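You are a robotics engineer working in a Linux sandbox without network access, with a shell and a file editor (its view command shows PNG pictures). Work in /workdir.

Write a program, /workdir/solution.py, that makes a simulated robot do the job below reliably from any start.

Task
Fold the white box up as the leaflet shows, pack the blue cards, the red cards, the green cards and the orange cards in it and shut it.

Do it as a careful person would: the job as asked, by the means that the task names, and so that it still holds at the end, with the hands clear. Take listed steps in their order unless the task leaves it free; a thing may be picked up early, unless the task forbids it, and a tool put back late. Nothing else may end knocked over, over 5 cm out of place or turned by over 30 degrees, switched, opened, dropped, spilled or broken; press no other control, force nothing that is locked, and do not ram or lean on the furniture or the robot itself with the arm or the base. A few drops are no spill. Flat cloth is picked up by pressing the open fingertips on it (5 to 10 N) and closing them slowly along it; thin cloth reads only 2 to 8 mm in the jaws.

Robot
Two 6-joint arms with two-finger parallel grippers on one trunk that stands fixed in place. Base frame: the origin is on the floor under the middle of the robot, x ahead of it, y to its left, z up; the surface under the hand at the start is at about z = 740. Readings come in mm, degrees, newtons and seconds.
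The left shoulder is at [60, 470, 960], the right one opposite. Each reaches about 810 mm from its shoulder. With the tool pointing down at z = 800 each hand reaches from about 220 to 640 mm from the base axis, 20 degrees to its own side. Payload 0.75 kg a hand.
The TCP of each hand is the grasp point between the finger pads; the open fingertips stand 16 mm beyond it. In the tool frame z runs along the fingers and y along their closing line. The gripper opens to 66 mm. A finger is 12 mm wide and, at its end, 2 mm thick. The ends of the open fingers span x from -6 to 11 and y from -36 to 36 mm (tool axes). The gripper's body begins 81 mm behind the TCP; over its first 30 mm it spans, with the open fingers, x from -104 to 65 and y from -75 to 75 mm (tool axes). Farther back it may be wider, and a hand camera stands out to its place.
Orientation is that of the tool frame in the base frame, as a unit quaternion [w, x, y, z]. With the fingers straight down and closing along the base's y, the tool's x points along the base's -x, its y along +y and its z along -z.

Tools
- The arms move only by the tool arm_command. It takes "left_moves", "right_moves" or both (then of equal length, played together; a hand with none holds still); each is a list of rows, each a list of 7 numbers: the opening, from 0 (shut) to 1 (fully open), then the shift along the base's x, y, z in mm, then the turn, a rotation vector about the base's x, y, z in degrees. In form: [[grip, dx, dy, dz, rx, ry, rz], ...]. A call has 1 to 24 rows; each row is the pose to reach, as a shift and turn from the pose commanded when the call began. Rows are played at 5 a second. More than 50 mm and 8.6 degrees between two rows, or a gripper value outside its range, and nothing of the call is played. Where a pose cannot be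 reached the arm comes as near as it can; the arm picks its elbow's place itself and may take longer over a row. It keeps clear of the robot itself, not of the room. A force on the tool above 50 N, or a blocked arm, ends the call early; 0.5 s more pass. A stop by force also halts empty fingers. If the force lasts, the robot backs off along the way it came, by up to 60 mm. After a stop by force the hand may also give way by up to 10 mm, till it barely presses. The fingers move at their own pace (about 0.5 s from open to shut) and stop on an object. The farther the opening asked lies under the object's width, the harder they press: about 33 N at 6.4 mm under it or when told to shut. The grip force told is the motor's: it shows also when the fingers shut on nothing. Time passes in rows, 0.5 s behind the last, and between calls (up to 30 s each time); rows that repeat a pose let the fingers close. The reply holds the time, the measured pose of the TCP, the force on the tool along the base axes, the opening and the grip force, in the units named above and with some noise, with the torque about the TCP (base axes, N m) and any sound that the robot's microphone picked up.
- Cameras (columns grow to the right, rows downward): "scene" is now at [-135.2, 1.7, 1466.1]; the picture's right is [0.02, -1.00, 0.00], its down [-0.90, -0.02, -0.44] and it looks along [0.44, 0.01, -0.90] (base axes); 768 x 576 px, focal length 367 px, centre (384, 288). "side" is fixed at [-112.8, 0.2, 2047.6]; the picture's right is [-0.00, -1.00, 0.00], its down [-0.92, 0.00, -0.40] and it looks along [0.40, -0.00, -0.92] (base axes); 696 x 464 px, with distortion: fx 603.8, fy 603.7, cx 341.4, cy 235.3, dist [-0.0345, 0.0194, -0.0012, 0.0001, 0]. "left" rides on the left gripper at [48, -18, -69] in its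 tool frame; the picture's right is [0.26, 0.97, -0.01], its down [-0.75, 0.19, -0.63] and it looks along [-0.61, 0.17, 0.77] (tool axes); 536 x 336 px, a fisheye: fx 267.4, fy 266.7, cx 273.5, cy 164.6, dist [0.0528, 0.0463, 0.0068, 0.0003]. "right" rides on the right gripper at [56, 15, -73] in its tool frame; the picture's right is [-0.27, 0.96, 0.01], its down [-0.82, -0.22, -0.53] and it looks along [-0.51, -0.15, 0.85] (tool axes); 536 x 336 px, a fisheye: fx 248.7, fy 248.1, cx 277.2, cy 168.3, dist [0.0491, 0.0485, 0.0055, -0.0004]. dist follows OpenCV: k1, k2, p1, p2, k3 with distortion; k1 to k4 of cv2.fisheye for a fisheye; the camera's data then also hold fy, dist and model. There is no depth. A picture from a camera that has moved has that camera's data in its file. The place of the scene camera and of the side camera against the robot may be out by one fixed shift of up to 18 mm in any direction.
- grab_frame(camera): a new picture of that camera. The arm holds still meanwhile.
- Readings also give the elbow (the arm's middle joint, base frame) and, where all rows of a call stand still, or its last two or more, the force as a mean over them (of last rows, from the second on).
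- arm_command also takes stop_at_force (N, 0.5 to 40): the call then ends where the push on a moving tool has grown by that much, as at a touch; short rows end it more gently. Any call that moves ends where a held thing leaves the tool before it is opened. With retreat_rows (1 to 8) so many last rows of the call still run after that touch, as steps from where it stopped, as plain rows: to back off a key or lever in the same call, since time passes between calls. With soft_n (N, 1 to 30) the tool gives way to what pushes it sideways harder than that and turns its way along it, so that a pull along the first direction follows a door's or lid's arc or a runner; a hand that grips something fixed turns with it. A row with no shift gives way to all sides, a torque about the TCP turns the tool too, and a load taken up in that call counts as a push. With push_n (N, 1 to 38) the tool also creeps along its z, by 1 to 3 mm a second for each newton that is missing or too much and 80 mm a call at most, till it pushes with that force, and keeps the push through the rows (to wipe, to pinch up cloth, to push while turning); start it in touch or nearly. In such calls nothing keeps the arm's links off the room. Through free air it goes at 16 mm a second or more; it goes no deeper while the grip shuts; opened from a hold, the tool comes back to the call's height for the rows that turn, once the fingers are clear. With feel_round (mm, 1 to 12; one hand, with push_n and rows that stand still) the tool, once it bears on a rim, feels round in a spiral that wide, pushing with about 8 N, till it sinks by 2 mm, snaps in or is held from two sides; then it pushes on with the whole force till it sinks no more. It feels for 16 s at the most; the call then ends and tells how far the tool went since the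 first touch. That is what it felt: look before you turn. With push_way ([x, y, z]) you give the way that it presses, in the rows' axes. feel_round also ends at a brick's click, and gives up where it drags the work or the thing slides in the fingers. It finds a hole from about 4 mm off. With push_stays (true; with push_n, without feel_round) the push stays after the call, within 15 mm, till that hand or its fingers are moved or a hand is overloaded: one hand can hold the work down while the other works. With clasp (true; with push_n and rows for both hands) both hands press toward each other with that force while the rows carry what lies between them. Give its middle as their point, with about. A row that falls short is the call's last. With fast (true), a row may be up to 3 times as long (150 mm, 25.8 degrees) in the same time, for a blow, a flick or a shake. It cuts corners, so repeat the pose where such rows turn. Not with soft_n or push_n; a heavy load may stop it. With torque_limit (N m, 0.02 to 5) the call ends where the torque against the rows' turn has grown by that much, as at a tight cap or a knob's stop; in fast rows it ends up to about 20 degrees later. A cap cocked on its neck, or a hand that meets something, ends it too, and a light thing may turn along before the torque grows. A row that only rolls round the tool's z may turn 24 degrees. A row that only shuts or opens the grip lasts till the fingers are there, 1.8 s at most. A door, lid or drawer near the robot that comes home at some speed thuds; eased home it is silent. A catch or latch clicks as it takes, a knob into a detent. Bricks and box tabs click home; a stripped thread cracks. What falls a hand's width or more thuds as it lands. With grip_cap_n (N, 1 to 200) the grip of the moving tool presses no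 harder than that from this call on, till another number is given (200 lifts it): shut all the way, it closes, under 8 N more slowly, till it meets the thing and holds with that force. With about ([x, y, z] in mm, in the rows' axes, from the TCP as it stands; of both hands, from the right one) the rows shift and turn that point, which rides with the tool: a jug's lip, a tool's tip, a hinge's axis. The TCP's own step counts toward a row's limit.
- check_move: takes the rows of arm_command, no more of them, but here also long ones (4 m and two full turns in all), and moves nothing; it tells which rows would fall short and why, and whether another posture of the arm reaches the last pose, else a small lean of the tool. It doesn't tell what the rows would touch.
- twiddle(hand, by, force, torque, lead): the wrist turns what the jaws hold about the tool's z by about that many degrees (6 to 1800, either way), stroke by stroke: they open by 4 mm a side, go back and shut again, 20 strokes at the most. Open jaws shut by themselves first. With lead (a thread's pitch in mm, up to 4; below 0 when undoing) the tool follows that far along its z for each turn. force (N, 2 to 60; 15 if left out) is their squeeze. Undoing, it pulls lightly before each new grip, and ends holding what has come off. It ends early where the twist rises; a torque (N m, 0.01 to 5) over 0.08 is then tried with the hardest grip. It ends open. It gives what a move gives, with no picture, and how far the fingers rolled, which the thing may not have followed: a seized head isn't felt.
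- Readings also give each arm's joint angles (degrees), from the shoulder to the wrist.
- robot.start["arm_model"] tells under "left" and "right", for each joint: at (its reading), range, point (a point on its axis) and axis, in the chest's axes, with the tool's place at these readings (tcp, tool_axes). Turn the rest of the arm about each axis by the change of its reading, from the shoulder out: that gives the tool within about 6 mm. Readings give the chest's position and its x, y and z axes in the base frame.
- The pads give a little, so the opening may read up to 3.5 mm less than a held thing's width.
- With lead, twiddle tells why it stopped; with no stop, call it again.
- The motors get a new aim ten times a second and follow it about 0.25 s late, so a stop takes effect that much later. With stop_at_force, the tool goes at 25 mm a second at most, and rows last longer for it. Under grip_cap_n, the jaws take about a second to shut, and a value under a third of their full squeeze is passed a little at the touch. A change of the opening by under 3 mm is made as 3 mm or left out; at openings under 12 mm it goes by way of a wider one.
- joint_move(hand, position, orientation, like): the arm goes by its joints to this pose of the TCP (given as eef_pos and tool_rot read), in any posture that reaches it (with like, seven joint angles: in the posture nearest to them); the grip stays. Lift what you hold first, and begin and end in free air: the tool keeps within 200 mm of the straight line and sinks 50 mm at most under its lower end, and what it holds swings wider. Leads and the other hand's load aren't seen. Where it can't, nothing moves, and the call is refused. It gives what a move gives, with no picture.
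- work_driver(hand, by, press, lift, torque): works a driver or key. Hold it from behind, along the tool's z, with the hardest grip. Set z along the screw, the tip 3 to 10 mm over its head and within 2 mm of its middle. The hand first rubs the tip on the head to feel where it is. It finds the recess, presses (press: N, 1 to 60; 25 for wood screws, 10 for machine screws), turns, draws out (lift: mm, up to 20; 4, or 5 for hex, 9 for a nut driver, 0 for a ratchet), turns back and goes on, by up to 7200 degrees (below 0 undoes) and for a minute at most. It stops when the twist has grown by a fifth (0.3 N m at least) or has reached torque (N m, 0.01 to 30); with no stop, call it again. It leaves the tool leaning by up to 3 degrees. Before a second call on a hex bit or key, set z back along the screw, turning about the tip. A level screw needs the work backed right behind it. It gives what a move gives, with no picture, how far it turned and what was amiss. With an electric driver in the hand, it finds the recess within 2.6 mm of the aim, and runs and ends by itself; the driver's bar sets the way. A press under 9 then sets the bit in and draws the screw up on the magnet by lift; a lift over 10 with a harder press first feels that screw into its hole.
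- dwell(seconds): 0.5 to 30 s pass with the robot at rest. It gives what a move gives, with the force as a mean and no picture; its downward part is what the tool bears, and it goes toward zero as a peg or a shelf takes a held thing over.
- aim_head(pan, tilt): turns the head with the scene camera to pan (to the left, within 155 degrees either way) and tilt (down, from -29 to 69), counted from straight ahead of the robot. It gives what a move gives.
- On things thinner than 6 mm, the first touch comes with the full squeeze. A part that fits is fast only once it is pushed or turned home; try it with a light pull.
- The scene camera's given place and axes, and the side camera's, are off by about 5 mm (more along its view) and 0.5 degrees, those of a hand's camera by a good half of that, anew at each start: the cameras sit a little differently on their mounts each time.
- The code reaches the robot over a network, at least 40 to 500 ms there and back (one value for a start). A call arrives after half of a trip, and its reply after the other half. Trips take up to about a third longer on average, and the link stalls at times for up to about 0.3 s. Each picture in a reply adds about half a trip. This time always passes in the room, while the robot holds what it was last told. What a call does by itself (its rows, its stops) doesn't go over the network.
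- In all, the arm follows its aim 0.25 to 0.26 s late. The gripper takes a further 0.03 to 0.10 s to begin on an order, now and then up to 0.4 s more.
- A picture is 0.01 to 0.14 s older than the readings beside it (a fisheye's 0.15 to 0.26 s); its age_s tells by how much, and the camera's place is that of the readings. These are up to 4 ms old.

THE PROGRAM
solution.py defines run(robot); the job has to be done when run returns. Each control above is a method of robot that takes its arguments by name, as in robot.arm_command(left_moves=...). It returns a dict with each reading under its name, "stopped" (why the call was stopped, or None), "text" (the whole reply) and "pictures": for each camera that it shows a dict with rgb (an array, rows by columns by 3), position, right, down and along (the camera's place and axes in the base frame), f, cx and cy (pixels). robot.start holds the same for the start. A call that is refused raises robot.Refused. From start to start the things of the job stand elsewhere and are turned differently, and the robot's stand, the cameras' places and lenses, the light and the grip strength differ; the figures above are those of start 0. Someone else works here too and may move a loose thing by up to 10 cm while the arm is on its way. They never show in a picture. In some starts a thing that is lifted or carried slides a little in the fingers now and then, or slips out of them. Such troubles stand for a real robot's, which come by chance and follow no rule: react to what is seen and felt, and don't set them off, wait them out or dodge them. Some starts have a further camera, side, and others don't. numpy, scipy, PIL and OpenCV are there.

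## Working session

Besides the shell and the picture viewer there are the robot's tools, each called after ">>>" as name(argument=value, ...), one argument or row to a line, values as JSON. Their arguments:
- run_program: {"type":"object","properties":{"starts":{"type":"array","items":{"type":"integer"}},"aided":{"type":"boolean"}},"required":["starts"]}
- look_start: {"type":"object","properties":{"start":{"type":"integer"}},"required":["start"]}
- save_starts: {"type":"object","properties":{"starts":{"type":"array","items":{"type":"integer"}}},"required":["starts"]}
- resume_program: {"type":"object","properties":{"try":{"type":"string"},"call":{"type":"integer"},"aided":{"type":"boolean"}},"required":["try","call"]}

Start 0 reads:
time: 0.0
left_eef_pos: [346.0, 69.5, 999.9]
left_tool_rot: [-0.008, 0.003, 1.0, 0.01]
left_ft_force: [0.0, 0.2, 0.4]
left_wrist_torque: [0.04, 0.0, 0.04]
left_finger_gap: 66.0
left_finger_force: 0.1
left_joint angles: [54.4, 28.9, 0.0, 59.9, 0.1, 92.6, 54.1]
left_elbow: [175.1, 309.0, 1194.0]
right_eef_pos: [448.8, -274.7, 973.9]
right_tool_rot: [-0.01, -0.001, 1.0, -0.005]
right_ft_force: [-1.0, -0.6, 0.2]
right_wrist_torque: [0.01, 0.0, 0.0]
right_finger_gap: 66.0
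right_finger_force: 0.1
right_joint angles: [26.7, 17.0, 0.0, 83.7, -0.1, 80.6, 26.5]
right_elbow: [189.1, -405.0, 1229.0]
chest position: [-0.1, -0.1, 960.1]
chest axes: [[1.0, 0.0, 0.0], [0.0, 1.0, 0.0], [0.0, 0.0, 1.0]]
head pan, tilt: [1.3, 63.7]
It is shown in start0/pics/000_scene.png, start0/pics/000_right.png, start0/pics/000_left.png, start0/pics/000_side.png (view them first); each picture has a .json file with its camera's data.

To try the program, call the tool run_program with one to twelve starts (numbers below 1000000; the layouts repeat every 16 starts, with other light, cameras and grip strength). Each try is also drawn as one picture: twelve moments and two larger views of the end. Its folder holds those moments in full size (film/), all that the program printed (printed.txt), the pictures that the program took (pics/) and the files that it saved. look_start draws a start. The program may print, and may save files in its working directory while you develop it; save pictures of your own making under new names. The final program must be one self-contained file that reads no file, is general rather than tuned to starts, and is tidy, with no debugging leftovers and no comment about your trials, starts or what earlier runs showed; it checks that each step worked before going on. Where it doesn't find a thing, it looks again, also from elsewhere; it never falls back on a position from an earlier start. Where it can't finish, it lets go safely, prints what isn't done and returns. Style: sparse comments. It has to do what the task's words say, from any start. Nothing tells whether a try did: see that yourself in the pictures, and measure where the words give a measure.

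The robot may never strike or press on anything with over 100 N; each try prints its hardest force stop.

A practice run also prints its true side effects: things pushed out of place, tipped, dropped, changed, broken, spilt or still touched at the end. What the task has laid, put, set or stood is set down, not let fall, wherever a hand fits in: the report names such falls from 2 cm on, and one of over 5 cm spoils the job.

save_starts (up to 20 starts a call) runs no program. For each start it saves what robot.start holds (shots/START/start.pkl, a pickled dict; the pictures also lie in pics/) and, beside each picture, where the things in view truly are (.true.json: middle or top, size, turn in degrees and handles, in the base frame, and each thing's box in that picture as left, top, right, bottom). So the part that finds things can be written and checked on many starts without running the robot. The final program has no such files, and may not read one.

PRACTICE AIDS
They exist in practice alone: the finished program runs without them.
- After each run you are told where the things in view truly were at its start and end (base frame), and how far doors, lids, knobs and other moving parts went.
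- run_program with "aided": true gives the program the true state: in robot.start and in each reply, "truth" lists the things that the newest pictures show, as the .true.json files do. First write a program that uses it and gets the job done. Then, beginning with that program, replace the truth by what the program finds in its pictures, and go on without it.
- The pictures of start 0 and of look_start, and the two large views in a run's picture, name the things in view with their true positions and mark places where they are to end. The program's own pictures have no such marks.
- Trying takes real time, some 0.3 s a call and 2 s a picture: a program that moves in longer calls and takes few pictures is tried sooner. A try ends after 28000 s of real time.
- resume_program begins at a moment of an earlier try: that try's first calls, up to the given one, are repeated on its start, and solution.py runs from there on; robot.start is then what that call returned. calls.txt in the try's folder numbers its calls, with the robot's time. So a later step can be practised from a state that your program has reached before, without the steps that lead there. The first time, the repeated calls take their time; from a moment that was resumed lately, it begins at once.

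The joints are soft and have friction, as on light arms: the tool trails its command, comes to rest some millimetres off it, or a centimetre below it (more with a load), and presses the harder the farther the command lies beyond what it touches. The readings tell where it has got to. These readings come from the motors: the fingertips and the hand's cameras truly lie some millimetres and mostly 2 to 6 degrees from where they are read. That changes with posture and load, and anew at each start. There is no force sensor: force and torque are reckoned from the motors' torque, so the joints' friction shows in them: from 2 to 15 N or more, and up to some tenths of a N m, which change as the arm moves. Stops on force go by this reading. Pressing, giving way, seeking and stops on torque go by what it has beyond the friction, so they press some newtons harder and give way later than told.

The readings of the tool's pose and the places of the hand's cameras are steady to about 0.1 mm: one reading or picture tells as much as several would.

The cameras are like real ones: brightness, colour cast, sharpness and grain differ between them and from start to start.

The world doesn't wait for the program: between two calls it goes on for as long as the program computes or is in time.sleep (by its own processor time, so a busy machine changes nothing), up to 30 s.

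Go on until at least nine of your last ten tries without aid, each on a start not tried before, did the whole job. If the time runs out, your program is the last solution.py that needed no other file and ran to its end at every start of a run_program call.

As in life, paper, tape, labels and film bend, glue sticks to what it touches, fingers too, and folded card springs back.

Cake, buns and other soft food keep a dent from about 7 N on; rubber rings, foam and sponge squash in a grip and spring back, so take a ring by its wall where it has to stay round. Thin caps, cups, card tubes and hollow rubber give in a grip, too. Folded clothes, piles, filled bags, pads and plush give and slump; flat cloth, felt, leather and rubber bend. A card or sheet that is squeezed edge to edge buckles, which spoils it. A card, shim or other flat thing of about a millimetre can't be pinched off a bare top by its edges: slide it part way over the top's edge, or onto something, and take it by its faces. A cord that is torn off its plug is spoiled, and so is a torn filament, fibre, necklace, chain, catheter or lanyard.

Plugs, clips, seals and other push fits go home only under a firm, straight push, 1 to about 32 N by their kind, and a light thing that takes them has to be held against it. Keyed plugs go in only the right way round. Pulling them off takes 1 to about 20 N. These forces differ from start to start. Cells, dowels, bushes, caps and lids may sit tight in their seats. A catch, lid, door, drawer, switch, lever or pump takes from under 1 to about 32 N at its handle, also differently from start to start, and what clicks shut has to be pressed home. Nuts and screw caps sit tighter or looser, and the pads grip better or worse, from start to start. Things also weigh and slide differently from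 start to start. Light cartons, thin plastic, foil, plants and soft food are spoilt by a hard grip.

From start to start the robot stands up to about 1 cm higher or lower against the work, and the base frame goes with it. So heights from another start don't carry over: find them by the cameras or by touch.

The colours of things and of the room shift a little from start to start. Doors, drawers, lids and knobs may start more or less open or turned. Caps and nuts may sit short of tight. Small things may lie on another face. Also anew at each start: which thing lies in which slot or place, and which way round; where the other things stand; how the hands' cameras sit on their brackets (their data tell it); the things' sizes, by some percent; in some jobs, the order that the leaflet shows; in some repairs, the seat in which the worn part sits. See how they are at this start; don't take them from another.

```bash
cd /workdir; ls -laR . | head -50; for f in start0/pics/*.json; do echo $f; cat $f; echo; done; nproc; free -g; python3 -V; pip list 2>/dev/null
```

```text
.:
total 16
drwxr-xr-x  4 agent agent 4096 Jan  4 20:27 .
drwxr-xr-x 22 root  root  4096 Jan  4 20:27 ..
drwxr-xr-x  2 agent agent 4096 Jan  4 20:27 pics
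drwxr-xr-x  3 agent agent 4096 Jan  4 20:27 start0

./pics:
total 8
drwxr-xr-x 2 agent agent 4096 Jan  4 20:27 .
drwxr-xr-x 4 agent agent 4096 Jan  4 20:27 ..

./start0:
total 12
drwxr-xr-x 3 agent agent 4096 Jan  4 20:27 .
drwxr-xr-x 4 agent agent 4096 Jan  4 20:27 ..
drwxr-xr-x 2 agent agent 4096 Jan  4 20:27 pics

./start0/pics:
total 1540
drwxr-xr-x 2 agent agent   4096 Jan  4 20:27 .
drwxr-xr-x 3 agent agent   4096 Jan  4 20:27 ..
-rw-r--r-- 1 agent agent    267 Jan  1  1970 000_left.json
-rw-r--r-- 1 agent agent 247015 Jan  1  1970 000_left.png
-rw-r--r-- 1 agent agent    275 Jan  1  1970 000_right.json
-rw-r--r-- 1 agent agent 269179 Jan  1  1970 000_right.png
-rw-r--r-- 1 agent agent    195 Jan  1  1970 000_scene.json
-rw-r--r-- 1 agent agent 626638 Jan  1  1970 000_scene.png
-rw-r--r-- 1 agent agent    270 Jan  1  1970 000_side.json
-rw-r--r-- 1 agent agent 402883 Jan  1  1970 000_side.png
start0/pics/000_left.json
{"position": [299.8, 49.8, 1069.3], "right": [-0.25, 0.9676, 0.035], "down": [0.7596, 0.1736, 0.6269], "along": [0.6005, 0.1832, -0.7784], "f": 267.4, "cx": 273.5, "cy": 164.6, "fy": 266.7, "dist": [0.0528, 0.0463, 0.0068, 0.0003], "model": "fisheye", "age_s": 0.207}
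start0/pics/000_right.json
{"position": [394.3, -258.8, 1048.5], "right": [0.2687, 0.9628, -0.0267], "down": [0.8284, -0.2169, 0.5165], "along": [0.4915, -0.1609, -0.8558], "f": 248.7, "cx": 277.2, "cy": 168.3, "fy": 248.1, "dist": [0.0491, 0.0485, 0.0055, -0.0004], "model": "fisheye", "age_s": 0.205}
start0/pics/000_scene.json
{"position": [-135.2, 1.7, 1466.1], "right": [0.0231, -0.9997, 0.0], "down": [-0.8961, -0.0207, -0.4434], "along": [0.4432, 0.0102, -0.8963], "f": 367.3, "cx": 384.0, "cy": 288.0, "age_s": 0.021}
start0/pics/000_side.json
{"position": [-112.8, 0.2, 2047.6], "right": [-0.0005, -1.0, 0.0], "down": [-0.916, 0.0005, -0.4012], "along": [0.4012, -0.0002, -0.916], "f": 603.8, "cx": 341.4, "cy": 235.3, "fy": 603.7, "dist": [-0.0345, 0.0194, -0.0012, 0.0001, 0], "model": "radial", "age_s": 0.052}
2
               total        used        free      shared  buff/cache   available
Mem:               3           0           3           0           0           3
Swap:              0           0           0
Python 3.13.15
```

View /workdir/start0/pics/000_scene.png

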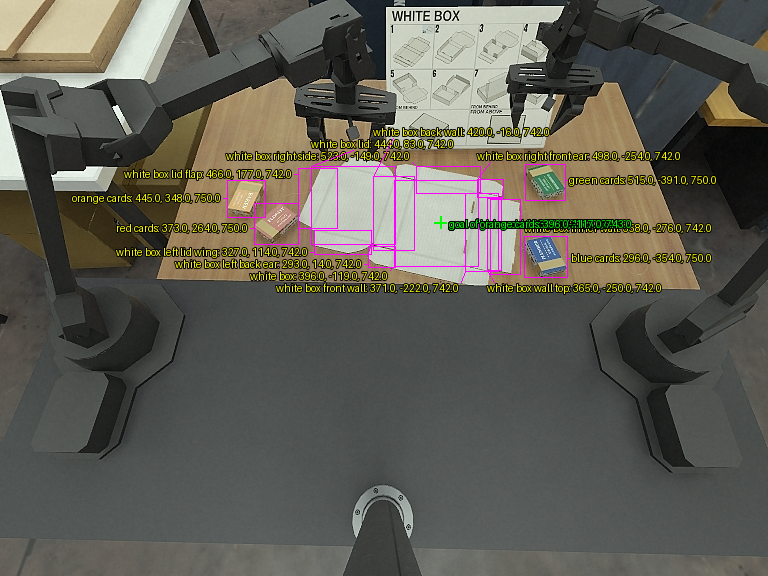

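View /workdir/start0/pics/000_right.png

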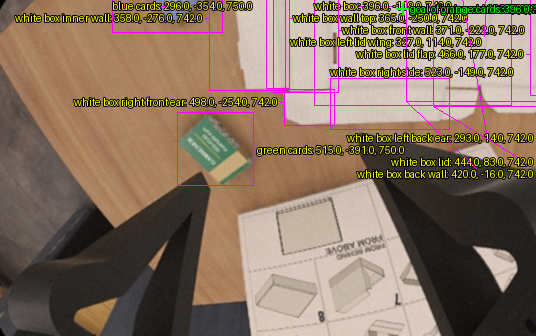

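View /workdir/start0/pics/000_left.png

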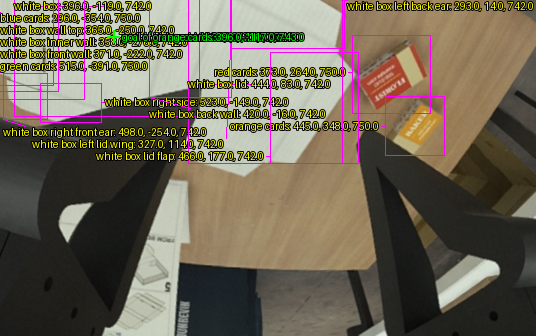

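View /workdir/start0/pics/000_side.png

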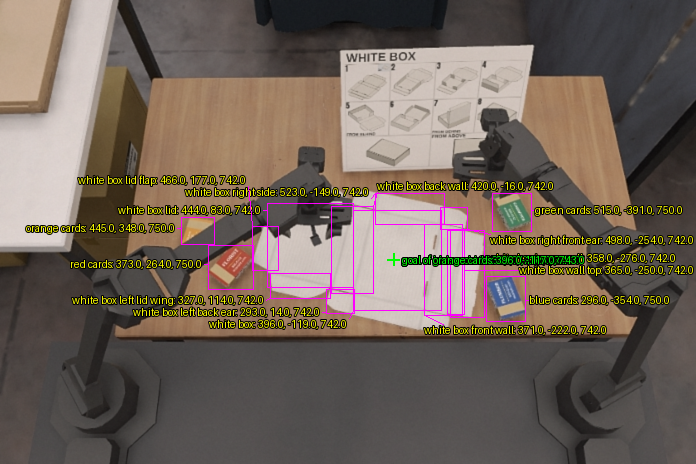

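>>> save_starts(
  starts=[0,1,2,3,4,5,6,7,8,9,10,11,12,13,14,15],
)

```text
shots/0: start.pkl, pics/000_scene.true.json, pics/000_right.true.json, pics/000_left.true.json, pics/000_side.true.json
shots/1: start.pkl, pics/000_scene.true.json, pics/000_right.true.json, pics/000_left.true.json, pics/000_side.true.json
shots/2: start.pkl, pics/000_scene.true.json, pics/000_right.true.json, pics/000_left.true.json, pics/000_side.true.json
shots/3: start.pkl, pics/000_scene.true.json, pics/000_right.true.json, pics/000_left.true.json, pics/000_side.true.json
shots/4: start.pkl, pics/000_scene.true.json, pics/000_right.true.json, pics/000_left.true.json, pics/000_side.true.json
shots/5: start.pkl, pics/000_scene.true.json, pics/000_right.true.json, pics/000_left.true.json, pics/000_side.true.json
shots/6: start.pkl, pics/000_scene.true.json, pics/000_right.true.json, pics/000_left.true.json, pics/000_side.true.json
shots/7: start.pkl, pics/000_scene.true.json, pics/000_right.true.json, pics/000_left.true.json, pics/000_side.true.json
shots/8: start.pkl, pics/000_scene.true.json, pics/000_right.true.json, pics/000_left.true.json, pics/000_side.true.json
shots/9: start.pkl, pics/000_scene.true.json, pics/000_right.true.json, pics/000_left.true.json, pics/000_side.true.json
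shots/10: start.pkl, pics/000_scene.true.json, pics/000_right.true.json, pics/000_left.true.json, pics/000_side.true.json
shots/11: start.pkl, pics/000_scene.true.json, pics/000_right.true.json, pics/000_left.true.json, pics/000_side.true.json
shots/12: start.pkl, pics/000_scene.true.json, pics/000_right.true.json, pics/000_left.true.json, pics/000_side.true.json
shots/13: start.pkl, pics/000_scene.true.json, pics/000_right.true.json, pics/000_left.true.json, pics/000_side.true.json
shots/14: start.pkl, pics/000_scene.true.json, pics/000_right.true.json, pics/000_left.true.json, pics/000_side.true.json
shots/15: start.pkl, pics/000_scene.true.json, pics/000_right.true.json, pics/000_left.true.json, pics/000_side.true.json
```

```bash
cd /workdir; ls -R shots/0; cat shots/0/pics/*scene*.true.json; python3 -c "
import pickle
d=pickle.load(open('shots/0/start.pkl','rb'))
for k,v in d.items():
    if k!='pictures': print(k,':',v)
"; python3 -c "
import pkgutil
print([m.name for m in pkgutil.iter_modules() if 'site-packages' in str(m.module_finder)])"
```

```text
shots/0:
pics
start.pkl

shots/0/pics:
000_left.json
000_left.png
000_left.true.json
000_right.json
000_right.png
000_right.true.json
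000_scene.json
000_scene.png
000_scene.true.json
000_side.json
000_side.png
000_side.true.json
{"time_s": 0.0, "things": [{"name": "white box", "centre": [396.0, -119.0, 742.0], "size": [213.0, 163.0, 3.0], "yaw": -13.0, "tilt": 0, "foot_top_z": [740.0, 743.0], "box": [394, 180, 478, 266]}, {"name": "blue cards", "centre": [296.0, -354.0, 750.0], "size": [88.0, 57.0, 19.0], "yaw": 15.0, "tilt": 0, "foot_top_z": [740.0, 760.0], "box": [524, 236, 567, 277]}, {"name": "white box inside", "top": [396.0, -117.0, 743.0], "size": [186.0, 126.0], "yaw": -13.0}, {"name": "red cards", "centre": [373.0, 264.0, 750.0], "size": [88.0, 57.0, 19.0], "yaw": -36.0, "tilt": 0, "foot_top_z": [740.0, 760.0], "box": [254, 203, 298, 244]}, {"name": "green cards", "centre": [515.0, -391.0, 750.0], "size": [88.0, 57.0, 19.0], "yaw": -160.0, "tilt": 0, "foot_top_z": [740.0, 760.0], "box": [525, 164, 565, 200]}, {"name": "orange cards", "centre": [445.0, 348.0, 750.0], "size": [88.0, 57.0, 19.0], "yaw": 169.0, "tilt": 0, "foot_top_z": [740.0, 760.0], "box": [227, 180, 265, 217]}, {"name": "white box right front ear", "centre": [498.0, -254.0, 742.0], "handles": [[489.0, -275.0, 742.0]], "moves": "turns", "axis": [-0.97, 0.23, 0.0], "pivot": [506.0, -226.0, 742.0], "now": -0.0, "shut_open": [90.0, 0.0], "box": [477, 179, 503, 197]}, {"name": "white box wall top", "centre": [365.0, -250.0, 742.0], "moves": "turns", "axis": [-0.97, 0.23, 0.0], "pivot": [366.0, -246.0, 742.0], "now": -0.0, "shut_open": [90.0, 0.0], "box": [487, 198, 501, 270]}, {"name": "white box inner wall", "centre": [358.0, -276.0, 742.0], "handles": [[355.0, -292.0, 742.0]], "moves": "turns", "axis": [-0.97, 0.23, 0.0], "pivot": [364.0, -253.0, 742.0], "now": -0.0, "shut_open": [90.0, 0.0], "box": [490, 199, 520, 274]}, {"name":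 "white box front wall", "centre": [371.0, -222.0, 742.0], "moves": "turns", "axis": [-0.97, 0.23, 0.0], "pivot": [377.0, -198.0, 742.0], "now": -0.0, "shut_open": [90.0, 0.0], "box": [465, 193, 498, 271]}, {"name": "white box left lid wing", "centre": [327.0, 114.0, 742.0], "handles": [[316.0, 128.0, 742.0]], "moves": "turns", "axis": [0.23, 0.97, 0.0], "pivot": [345.0, 106.0, 742.0], "now": 0.0, "shut_open": [90.0, 0.0], "box": [314, 230, 371, 254]}, {"name": "white box left back ear", "centre": [293.0, 14.0, 742.0], "handles": [[307.0, 32.0, 742.0]], "moves": "turns", "axis": [0.97, -0.23, 0.0], "pivot": [286.0, -12.0, 742.0], "now": 0.0, "shut_open": [90.0, 0.0], "box": [368, 246, 395, 267]}, {"name": "white box right side", "centre": [523.0, -149.0, 742.0], "moves": "turns", "axis": [-0.23, -0.97, 0.0], "pivot": [499.0, -144.0, 742.0], "now": 0.0, "shut_open": [90.0, 0.0], "box": [416, 166, 480, 193]}, {"name": "white box lid", "centre": [444.0, 83.0, 742.0], "moves": "turns", "axis": [0.97, -0.23, 0.0], "pivot": [426.0, 8.0, 742.0], "now": 0.0, "shut_open": [90.0, 0.0], "box": [311, 166, 395, 244]}, {"name": "white box back wall", "centre": [420.0, -16.0, 742.0], "moves": "turns", "axis": [0.97, -0.23, 0.0], "pivot": [415.0, -40.0, 742.0], "now": -0.0, "shut_open": [90.0, 0.0], "box": [373, 176, 414, 250]}, {"name": "white box lid flap", "centre": [466.0, 177.0, 742.0], "handles": [[469.0, 189.0, 742.0]], "moves": "turns", "axis": [0.97, -0.23, 0.0], "pivot": [461.0, 157.0, 742.0], "now": 0.0, "shut_open": [90.0, 0.0], "box": [298, 168, 337, 228]}]}stopped : None
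text : time: 0.0
left_eef_pos: [346.0, 69.5, 999.9]
left_tool_rot: [-0.008, 0.003, 1.0, 0.01]
left_ft_force: [0.0, 0.2, 0.4]
left_wrist_torque: [0.04, 0.0, 0.04]
left_finger_gap: 66.0
left_finger_force: 0.1
left_joint angles: [54.4, 28.9, 0.0, 59.9, 0.1, 92.6, 54.1]
left_elbow: [175.1, 309.0, 1194.0]
right_eef_pos: [448.8, -274.7, 973.9]
right_tool_rot: [-0.01, -0.001, 1.0, -0.005]
right_ft_force: [-1.0, -0.6, 0.2]
right_wrist_torque: [0.01, 0.0, 0.0]
right_finger_gap: 66.0
right_finger_force: 0.1
right_joint angles: [26.7, 17.0, 0.0, 83.7, -0.1, 80.6, 26.5]
right_elbow: [189.1, -405.0, 1229.0]
chest position: [-0.1, -0.1, 960.1]
chest axes: [[1.0, 0.0, 0.0], [0.0, 1.0, 0.0], [0.0, 0.0, 1.0]]
head pan, tilt: [1.3, 63.7]
time : 0.0
left_eef_pos : [346.0, 69.5, 999.9]
left_tool_rot : [-0.008, 0.003, 1.0, 0.01]
left_ft_force : [0.0, 0.2, 0.4]
left_wrist_torque : [0.04, 0.0, 0.04]
left_finger_gap : 66.0
left_finger_force : 0.1
left_joint angles : [54.4, 28.9, 0.0, 59.9, 0.1, 92.6, 54.1]
left_elbow : [175.1, 309.0, 1194.0]
right_eef_pos : [448.8, -274.7, 973.9]
right_tool_rot : [-0.01, -0.001, 1.0, -0.005]
right_ft_force : [-1.0, -0.6, 0.2]
right_wrist_torque : [0.01, 0.0, 0.0]
right_finger_gap : 66.0
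right_finger_force : 0.1
right_joint angles : [26.7, 17.0, 0.0, 83.7, -0.1, 80.6, 26.5]
right_elbow : [189.1, -405.0, 1229.0]
chest position : [-0.1, -0.1, 960.1]
chest axes : [[1.0, 0.0, 0.0], [0.0, 1.0, 0.0], [0.0, 0.0, 1.0]]
head pan, tilt : [1.3, 63.7]
arm_model : {'left': {'at': [54.45, 28.94, 0.0, 59.95, 0.07, 92.58, 54.13], 'range': [[-175.0, 175.0], [-104.0, 70.0], [0.0, 0.0], [2.0, 178.0], [-175.0, 175.0], [-105.0, 126.0], [-175.0, 175.0]], 'point': [[60.0, 470.0, -48.0], [60.0, 470.0, 0.0], [60.0, 470.0, 0.0], [174.7, 309.5, 233.7], [291.0, 146.8, 237.6], [349.1, 65.4, 239.5], [347.4, 67.6, 134.8]], 'axis': [[0.0, 0.0, -1.0], [0.8136, 0.5814, 0.0], [0.0, 0.0, 0.0], [0.8136, 0.5814, 0.0], [-0.5813, 0.8134, -0.0194], [0.8136, 0.5814, -0.0013], [0.016, -0.0202, 0.9997]], 'slides': [False, False, False, False, False, False, False], 'tcp': [346.0, 69.5, 39.8], 'tool_axes': [[-0.9999, 0.0047, 0.0153], [0.005, 0.9998, 0.0201], [-0.0152, 0.0202, -0.9997]]}, 'right': {'at': [26.69, 17.0, 0.0, 83.74, -0.05, 80.56, 26.5], 'range': [[-175.0, 175.0], [-104.0, 70.0], [0.0, 0.0], [2.0, 178.0], [-175.0, 175.0], [-105.0, 126.0], [-175.0, 175.0]], 'point': [[60.0, -470.0, -48.1], [60.0, -470.0, 0.0], [60.0, -470.0, 0.0], [189.2, -405.0, 269.5], [364.8, -316.8, 232.2], [452.6, -272.6, 213.6], [450.5, -273.8, 108.8]], 'axis': [[0.0, 0.0, 1.0], [-0.4491, 0.8935, 0.0], [0.0, 0.0, 0.0], [-0.4491, 0.8935, 0.0], [0.8778, 0.4413, -0.1864], [-0.4493, 0.8934, -0.0009], [-0.0199, -0.011, -0.9997]], 'slides': [False, False, False, False, False, False, False], 'tcp': [448.7, -274.8, 13.9], 'tool_axes': [[-0.9998, -0.0026, 0.0192], [-0.0028, 0.9999, -0.011], [-0.0191, -0.011, -0.9998]]}}
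['OpenGL', 'PIL', 'absl', 'etils', 'fsspec', 'glfw', 'importlib_resources', 'mujoco', 'numpy', 'scipy', 'typing_extensions', 'zipp']
```

View /workdir/pics/all.png

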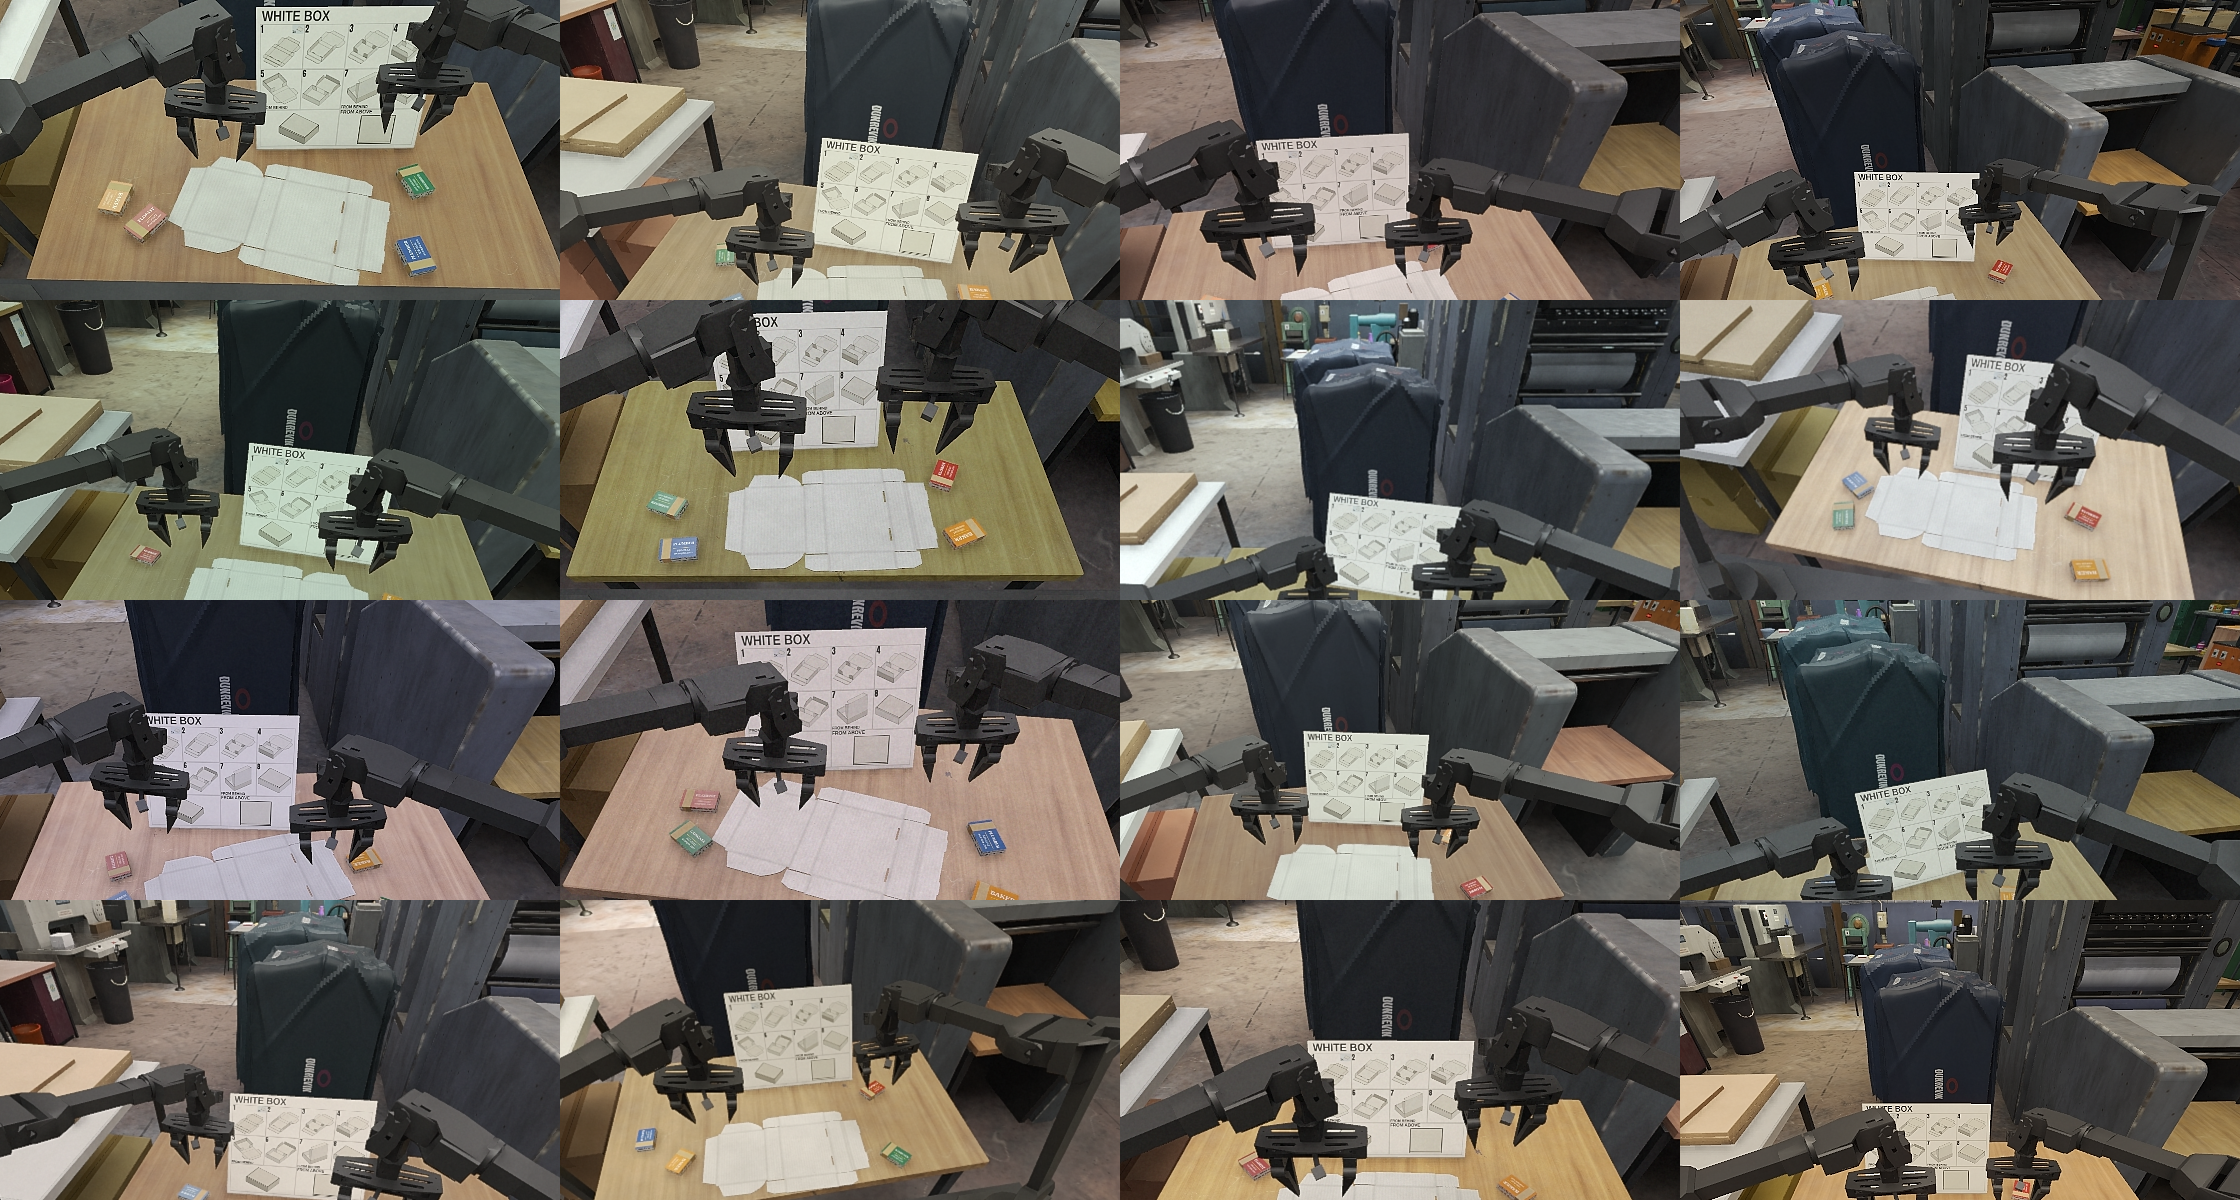

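```bash
cd /workdir; cat > solution.py <<'E'
import numpy as np, cv2
from scipy.spatial.transform import Rotation as Rot

def q2R(q): return Rot.from_quat([q[1],q[2],q[3],q[0]])
def run(robot):
    s=robot.start
    cmd={h:[np.array(s[h+'_eef_pos']),q2R(s[h+'_tool_rot'])] for h in('left','right')}
    def go(**t):
        n=1
        for h,(p,R) in t.items():
            n=max(n,int(np.linalg.norm(np.array(p)-cmd[h][0])/35)+1,int(np.degrees((R*cmd[h][1].inv()).magnitude())/7)+1)
        kw={}
        for h,(p,R) in t.items():
            d=np.array(p)-cmd[h][0]; r=(R*cmd[h][1].inv()).as_rotvec(degrees=True)
            kw[h+'_moves']=[[1,*(d*min(1,(i+1)/n)),*(r*min(1,(i+1)/n))] for i in range(n+2)]
            cmd[h]=[np.array(p,float),R]
        r=robot.arm_command(**kw)
        print(r['text'], list(r.keys()), list(r['pictures'].keys()))
        return r
    D=Rot.from_matrix([[-1,0,0],[0,1,0],[0,0,-1]])
    go(left=([350,350,1050],D),right=([350,-350,1050],D))
    r=robot.aim_head(pan=-8,tilt=38); print(r['text'], list(r['pictures'].keys()))
    r=robot.grab_frame(camera='scene'); print(r['text'], list(r.keys()))
    for y in (-50,-130,-210,-290):
        go(right=([560,y,960],Rot.from_euler('z',15,degrees=True)*Rot.from_euler('y',-25,degrees=True)*D))
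        robot.grab_frame(camera='right')
    for y in (-250,-170,-90):
        go(right=([570,y,880],Rot.from_euler('z',15,degrees=True)*Rot.from_euler('y',-25,degrees=True)*D))
        robot.grab_frame(camera='right')
    for x,y in ((470,-230),(330,-230),(330,-100),(470,-100)):
        go(right=([x,y,850],D))
        robot.grab_frame(camera='right')
    go(right=([350,-350,1050],D))
    for x,y in ((520,100),(380,100)):
        go(left=([x,y,850],D))
        robot.grab_frame(camera='left')
    go(left=([350,350,1050],D))
    r=robot.aim_head(pan=0,tilt=52)
    r=robot.grab_frame(camera='scene')
    print(r.get('truth'))
E
```

```text
(no output)
```

>>> run_program(
  starts=[0],
  aided=true,
)

```text
start 0: the program ran to its end; ended at 41 s after 33 calls; force stops 0; side effects: none; picture: runs/002_start0/film.png
truly, at the start (base frame, mm): white box middle [396.0, -119.0, 742.0], turned -13.0 degrees; blue cards middle [296.0, -354.0, 750.0], turned 15.0 degrees; white box inside top [396.0, -117.0, 743.0], turned -13.0 degrees; red cards middle [373.0, 264.0, 750.0], turned -36.0 degrees; green cards middle [515.0, -391.0, 750.0], turned -160.0 degrees; orange cards middle [445.0, 348.0, 750.0], turned 169.0 degrees; white box right front ear middle [498.0, -254.0, 742.0], turned to -0.0 degrees (shut 90.0, open 0.0); white box wall top middle [365.0, -250.0, 742.0], turned to -0.0 degrees (shut 90.0, open 0.0); white box inner wall middle [358.0, -276.0, 742.0], turned to -0.0 degrees (shut 90.0, open 0.0); white box front wall middle [371.0, -222.0, 742.0], turned to -0.0 degrees (shut 90.0, open 0.0); white box left lid wing middle [327.0, 114.0, 742.0], turned to 0.0 degrees (shut 90.0, open 0.0); white box left back ear middle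 [293.0, 14.0, 742.0], turned to 0.0 degrees (shut 90.0, open 0.0); white box right side middle [523.0, -149.0, 742.0], turned to 0.0 degrees (shut 90.0, open 0.0); white box lid middle [444.0, 83.0, 742.0], turned to 0.0 degrees (shut 90.0, open 0.0); white box back wall middle [420.0, -16.0, 742.0], turned to -0.0 degrees (shut 90.0, open 0.0); white box lid flap middle [466.0, 177.0, 742.0], turned to 0.0 degrees (shut 90.0, open 0.0)
truly, at the end (base frame, mm): white box middle [396.0, -119.0, 742.0], turned -13.0 degrees; blue cards middle [296.0, -354.0, 750.0], turned 15.0 degrees; white box inside top [396.0, -117.0, 743.0], turned -13.0 degrees; red cards middle [373.0, 264.0, 750.0], turned -36.0 degrees; green cards middle [515.0, -391.0, 750.0], turned -160.0 degrees; orange cards middle [445.0, 348.0, 750.0], turned 169.0 degrees; white box inner wall middle [358.0, -276.0, 742.0], turned to -0.0 degrees (shut 90.0, open 0.0); white box wall top middle [365.0, -250.0, 742.0], turned to -0.0 degrees (shut 90.0, open 0.0); white box front wall middle [371.0, -222.0, 742.0], turned to -0.0 degrees (shut 90.0, open 0.0); white box right front ear middle [498.0, -254.0, 742.0], turned to -0.0 degrees (shut 90.0, open 0.0); white box left front ear middle [243.0, -193.0, 742.0], turned to -0.0 degrees (shut 90.0, open 0.0); white box lid flap middle [466.0, 177.0, 742.0], turned to 0.0 degrees (shut 90.0, open 0.0); white box left lid wing middle [327.0, 114.0, 742.0], turned to 0.0 degrees (shut 90.0, open 0.0); white box right side middle [523.0, -149.0, 742.0], turned to 0.0 degrees (shut 90.0, open 0.0); white box left side middle [268.0, -89.0, 742.0], turned to 0.0 degrees (shut 90.0, open 0.0); white box lid middle [444.0, 83.0, 742.0], turned to 0.0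 degrees (shut 90.0, open 0.0)
truly, parts that move: white box right front ear turns from 90 (shut) to 0 (open) degrees: -0 at the start, -0 to -0 on the way, -0 at the end; white box wall top turns from 90 (shut) to 0 (open) degrees: -0 at the start, -0 to -0 on the way, -0 at the end; white box inner wall turns from 90 (shut) to 0 (open) degrees: -0 at the start, -0 to -0 on the way, -0 at the end; white box front wall turns from 90 (shut) to 0 (open) degrees: -0 at the start, -0 to -0 on the way, -0 at the end; white box left lid wing turns from 90 (shut) to 0 (open) degrees: 0 at the start, 0 to 0 on the way, 0 at the end; white box left back ear turns from 90 (shut) to 0 (open) degrees: 0 at the start, 0 to 0 on the way, 0 at the end; white box right side turns from 90 (shut) to 0 (open) degrees: 0 at the start, 0 to 0 on the way, 0 at the end; white box lid turns from 90 (shut) to 0 (open) degrees: 0 at the start, 0 to 0 on the way, 0 at the end
0, 743.0], 'size': [186.0, 126.0], 'yaw': -13.0}, {'name': 'red cards', 'centre': [373.0, 264.0, 750.0], 'size': [88.0, 57.0, 19.0], 'yaw': -36.0, 'tilt': 0, 'foot_top_z': [740.0, 760.0]}, {'name': 'green cards', 'centre': [515.0, -391.0, 750.0], 'size': [88.0, 57.0, 19.0], 'yaw': -160.0, 'tilt': 0, 'foot_top_z': [740.0, 760.0]}, {'name': 'orange cards', 'centre': [445.0, 348.0, 750.0], 'size': [88.0, 57.0, 19.0], 'yaw': 169.0, 'tilt': 0, 'foot_top_z': [740.0, 760.0]}, {'name': 'white box inner wall', 'centre': [358.0, -276.0, 742.0], 'handles': [[355.0, -292.0, 742.0]], 'moves': 'turns', 'axis': [-0.97, 0.23, 0.0], 'pivot': [364.0, -253.0, 742.0], 'now': -0.0, 'shut_open': [90.0, 0.0]}, {'name': 'white box wall top', 'centre': [365.0, -250.0, 742.0], 'moves': 'turns', 'axis': [-0.97, 0.23, 0.0], 'pivot': [366.0, -246.0,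 742.0], 'now': -0.0, 'shut_open': [90.0, 0.0]}, {'name': 'white box front wall', 'centre': [371.0, -222.0, 742.0], 'moves': 'turns', 'axis': [-0.97, 0.23, 0.0], 'pivot': [377.0, -198.0, 742.0], 'now': -0.0, 'shut_open': [90.0, 0.0]}, {'name': 'white box right front ear', 'centre': [498.0, -254.0, 742.0], 'handles': [[489.0, -275.0, 742.0]], 'moves': 'turns', 'axis': [-0.97, 0.23, 0.0], 'pivot': [506.0, -226.0, 742.0], 'now': -0.0, 'shut_open': [90.0, 0.0]}, {'name': 'white box left front ear', 'centre': [243.0, -193.0, 742.0], 'handles': [[248.0, -218.0, 742.0]], 'moves': 'turns', 'axis': [-0.97, 0.23, 0.0], 'pivot': [250.0, -165.0, 742.0], 'now': -0.0, 'shut_open': [90.0, 0.0]}, {'name': 'white box lid flap', 'centre': [466.0, 177.0, 742.0], 'handles': [[469.0, 189.0, 742.0]], 'moves': 'turns', 'axis': [0.97, -0.23, 0.0], 'pivot': [461.0, 157.0, 742.0], 'now': 0.0, 'shut_open': [90.0, 0.0]}, {'name': 'white box left lid wing', 'centre': [327.0, 114.0, 742.0], 'handles': [[316.0, 128.0, 742.0]], 'moves': 'turns', 'axis': [0.23, 0.97, 0.0], 'pivot': [345.0, 106.0, 742.0], 'now': 0.0, 'shut_open': [90.0, 0.0]}, {'name': 'white box right side', 'centre': [523.0, -149.0, 742.0], 'moves': 'turns', 'axis': [-0.23, -0.97, 0.0], 'pivot': [499.0, -144.0, 742.0], 'now': 0.0, 'shut_open': [90.0, 0.0]}, {'name': 'white box left side', 'centre': [268.0, -89.0, 742.0], 'moves': 'turns', 'axis': [0.23, 0.97, 0.0], 'pivot': [292.0, -94.0, 742.0], 'now': 0.0, 'shut_open': [90.0, 0.0]}, {'name': 'white box lid', 'centre': [444.0, 83.0, 742.0], 'moves': 'turns', 'axis': [0.97, -0.23, 0.0], 'pivot': [426.0, 8.0, 742.0], 'now': 0.0, 'shut_open': [90.0, 0.0]}]
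```

```bash
cd /workdir; ls runs/ runs/002_start0 runs/002_start0/*/; cat runs/002_start0/calls.txt | head -8 | cut -c1-300; head -42 runs/002_start0/printed.txt
```

```text
runs/:
002_start0

runs/002_start0:
calls.txt
film
film.png
pics
printed.txt
solution.py

runs/002_start0/film/:
00_0s.png
01_4s.png
02_10s.png
03_10s.png
04_15s.png
05_21s.png
06_28s.png
07_34s.png
08_40s.png
09_40s.png
10_41s.png
11_41s.png

runs/002_start0/pics/:
000_left.json
000_left.png
000_right.json
000_right.png
000_scene.json
000_scene.png
000_side.json
000_side.png
003_scene.json
003_scene.png
005_right.json
005_right.png
008_right.json
008_right.png
010_right.json
010_right.png
012_right.json
012_right.png
015_right.json
015_right.png
017_right.json
017_right.png
019_right.json
019_right.png
022_right.json
022_right.png
024_right.json
024_right.png
026_right.json
026_right.png
029_right.json
029_right.png
033_left.json
033_left.png
035_left.json
035_left.png
039_scene.json
039_scene.png
1 2.8 s arm_command
2 4.2 s aim_head
3 4.4 s grab_frame
4 7.7 s arm_command
5 7.8 s grab_frame
6 9.5 s arm_command
7 9.7 s grab_frame
8 11.4 s arm_command
time: 2.8
left_eef_pos: [352.1, 346.6, 1055.0]
left_tool_rot: [0.0, -0.001, 1.0, -0.004]
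left_ft_force: [4.5, -3.6, 2.2]
left_mean force: [5.08, -2.73, 2.11]
left_wrist_torque: [-0.03, -0.07, 0.07]
left_finger_gap: 66.0
left_finger_force: 0.2
left_joint angles: [22.6, -8.1, 0.0, 100.1, 0.5, 87.8, 22.6]
left_elbow: [74.7, 463.9, 1265.0]
right_eef_pos: [352.2, -345.3, 1052.1]
right_tool_rot: [0.002, -0.002, 1.0, 0.001]
right_ft_force: [4.1, 2.6, 2.6]
right_mean force: [4.48, 3.09, 1.47]
right_wrist_torque: [0.07, -0.06, -0.09]
right_finger_gap: 66.0
right_finger_force: 0.0
right_joint angles: [23.1, -8.0, 0.0, 100.6, 0.0, 87.2, 22.8]
right_elbow: [75.9, -463.1, 1265.1]
left joints allow a turn about the tool's z of: [190.0, -150.0]
right joints allow a turn about the tool's z of: [150.0, -190.0]
chest position: [-0.1, -0.1, 960.1]
chest axes: [[1.0, 0.0, 0.0], [0.0, 1.0, 0.0], [0.0, 0.0, 1.0]]
head pan, tilt: [1.3, 63.7] ['stopped', 'text', 'time', 'left_eef_pos', 'left_tool_rot', 'left_ft_force', 'left_mean force', 'left_wrist_torque', 'left_finger_gap', 'left_finger_force', 'left_joint angles', 'left_elbow', 'right_eef_pos', 'right_tool_rot', 'right_ft_force', 'right_mean force', 'right_wrist_torque', 'right_finger_gap', 'right_finger_force', 'right_joint angles', 'right_elbow', "left joints allow a turn about the tool's z of", "right joints allow a turn about the tool's z of", 'chest position', 'chest axes', 'head pan, tilt', 'truth', 'pictures'] []
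time: 4.2
left_eef_pos: [351.5, 346.4, 1055.7]
left_tool_rot: [0.0, 0.0, 1.0, -0.005]
left_ft_force: [5.5, -4.2, 3.3]
left_wrist_torque: [0.02, -0.08, 0.06]
left_finger_gap: 66.0
left_finger_force: 0.2
left_joint angles: [22.6, -8.2, 0.0, 100.1, 0.6, 87.9, 22.5]
left_elbow: [74.7, 463.9, 1265.0]
right_eef_pos: [352.2, -345.3, 1052.1]
right_tool_rot: [0.002, -0.002, 1.0, 0.001]
right_ft_force: [4.8, 2.8, 2.0]
right_wrist_torque: [0.07, -0.09, -0.09]
right_finger_gap: 66.0
right_finger_force: 0.1
right_joint angles: [23.1, -8.0, 0.0, 100.6, 0.0, 87.2, 22.8]
right_elbow: [75.9, -463.1, 1265.1]
chest position: [-0.1, -0.1, 960.1]
```

View /workdir/runs/002_start0/film.png

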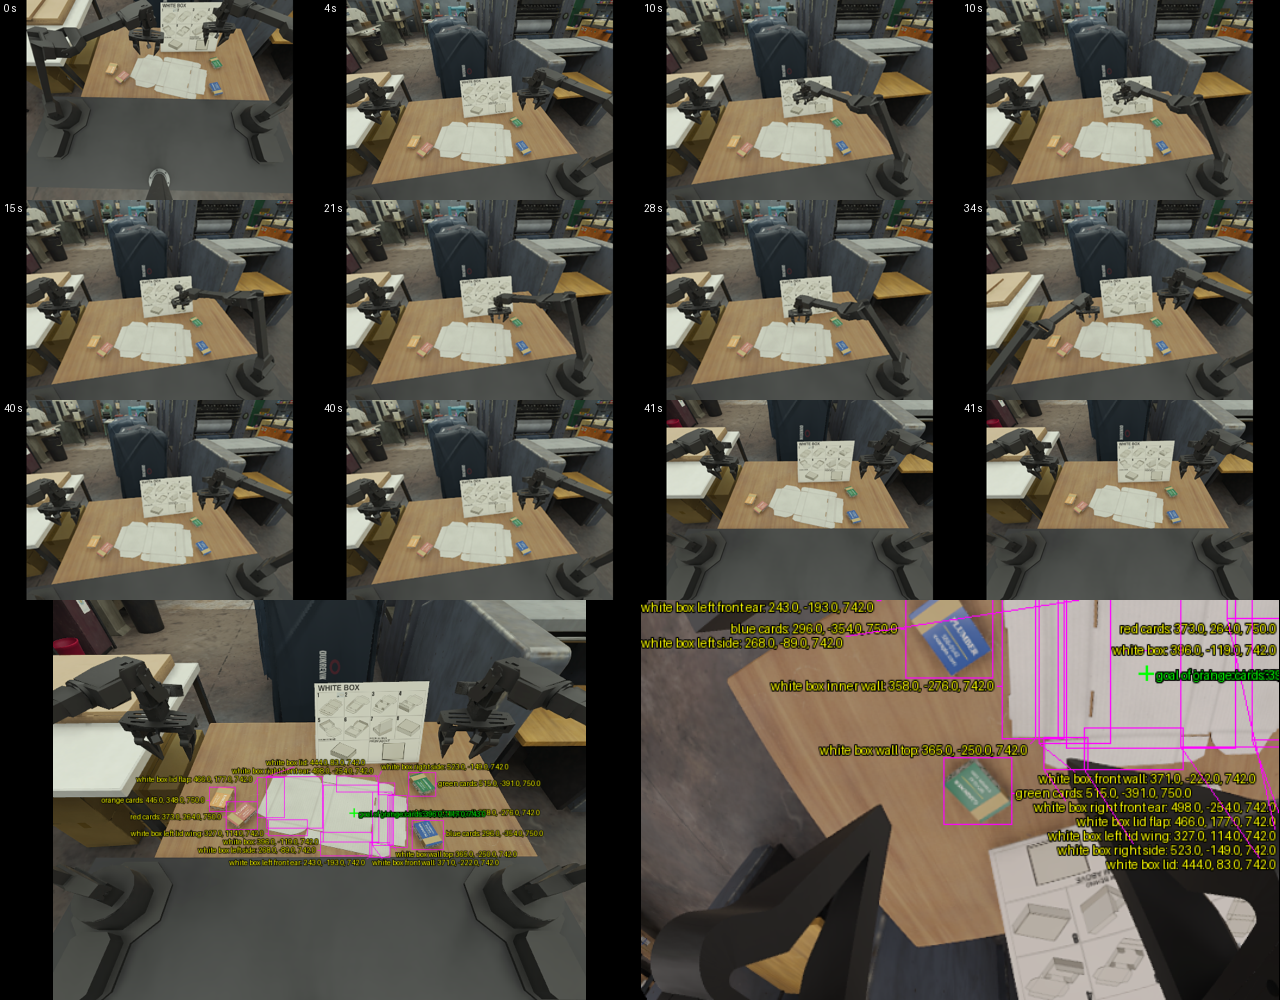

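```bash
cd /workdir; cat > mont.py <<'E'
import sys
from PIL import Image, ImageDraw
def mont(files,out,cols=2,scale=1.0,rot=None,crop=None):
    ims=[]
    for f in files:
        im=Image.open(f).convert('RGB')
        if crop and ('scene' in f or 'film' in f): im=im.crop(crop)
        if rot and ('left' in f or 'right' in f): im=im.rotate(180)
        im=im.resize((int(im.width*scale),int(im.height*scale)),Image.LANCZOS)
        ImageDraw.Draw(im).text((3,3),f.split('/')[-1],fill=(255,255,0))
        ims.append(im)
    w=max(i.width for i in ims);h=max(i.height for i in ims)
    W=Image.new('RGB',(cols*w,((len(ims)+cols-1)//cols)*h))
    for k,im in enumerate(ims): W.paste(im,((k%cols)*w,(k//cols)*h))
    W.save(out)
E
python3 -c "
from mont import mont
d='runs/002_start0/pics/'
mont([d+x+'_right.png' for x in '005 008 010 012 015 019'.split()],'pics/a.png',2,1.8,True)
mont([d+x+'.png' for x in '022_right 024_right 026_right 029_right 033_left 035_left'.split()],'pics/b.png',2,1.6,True)
"
```

```text
(no output)
```

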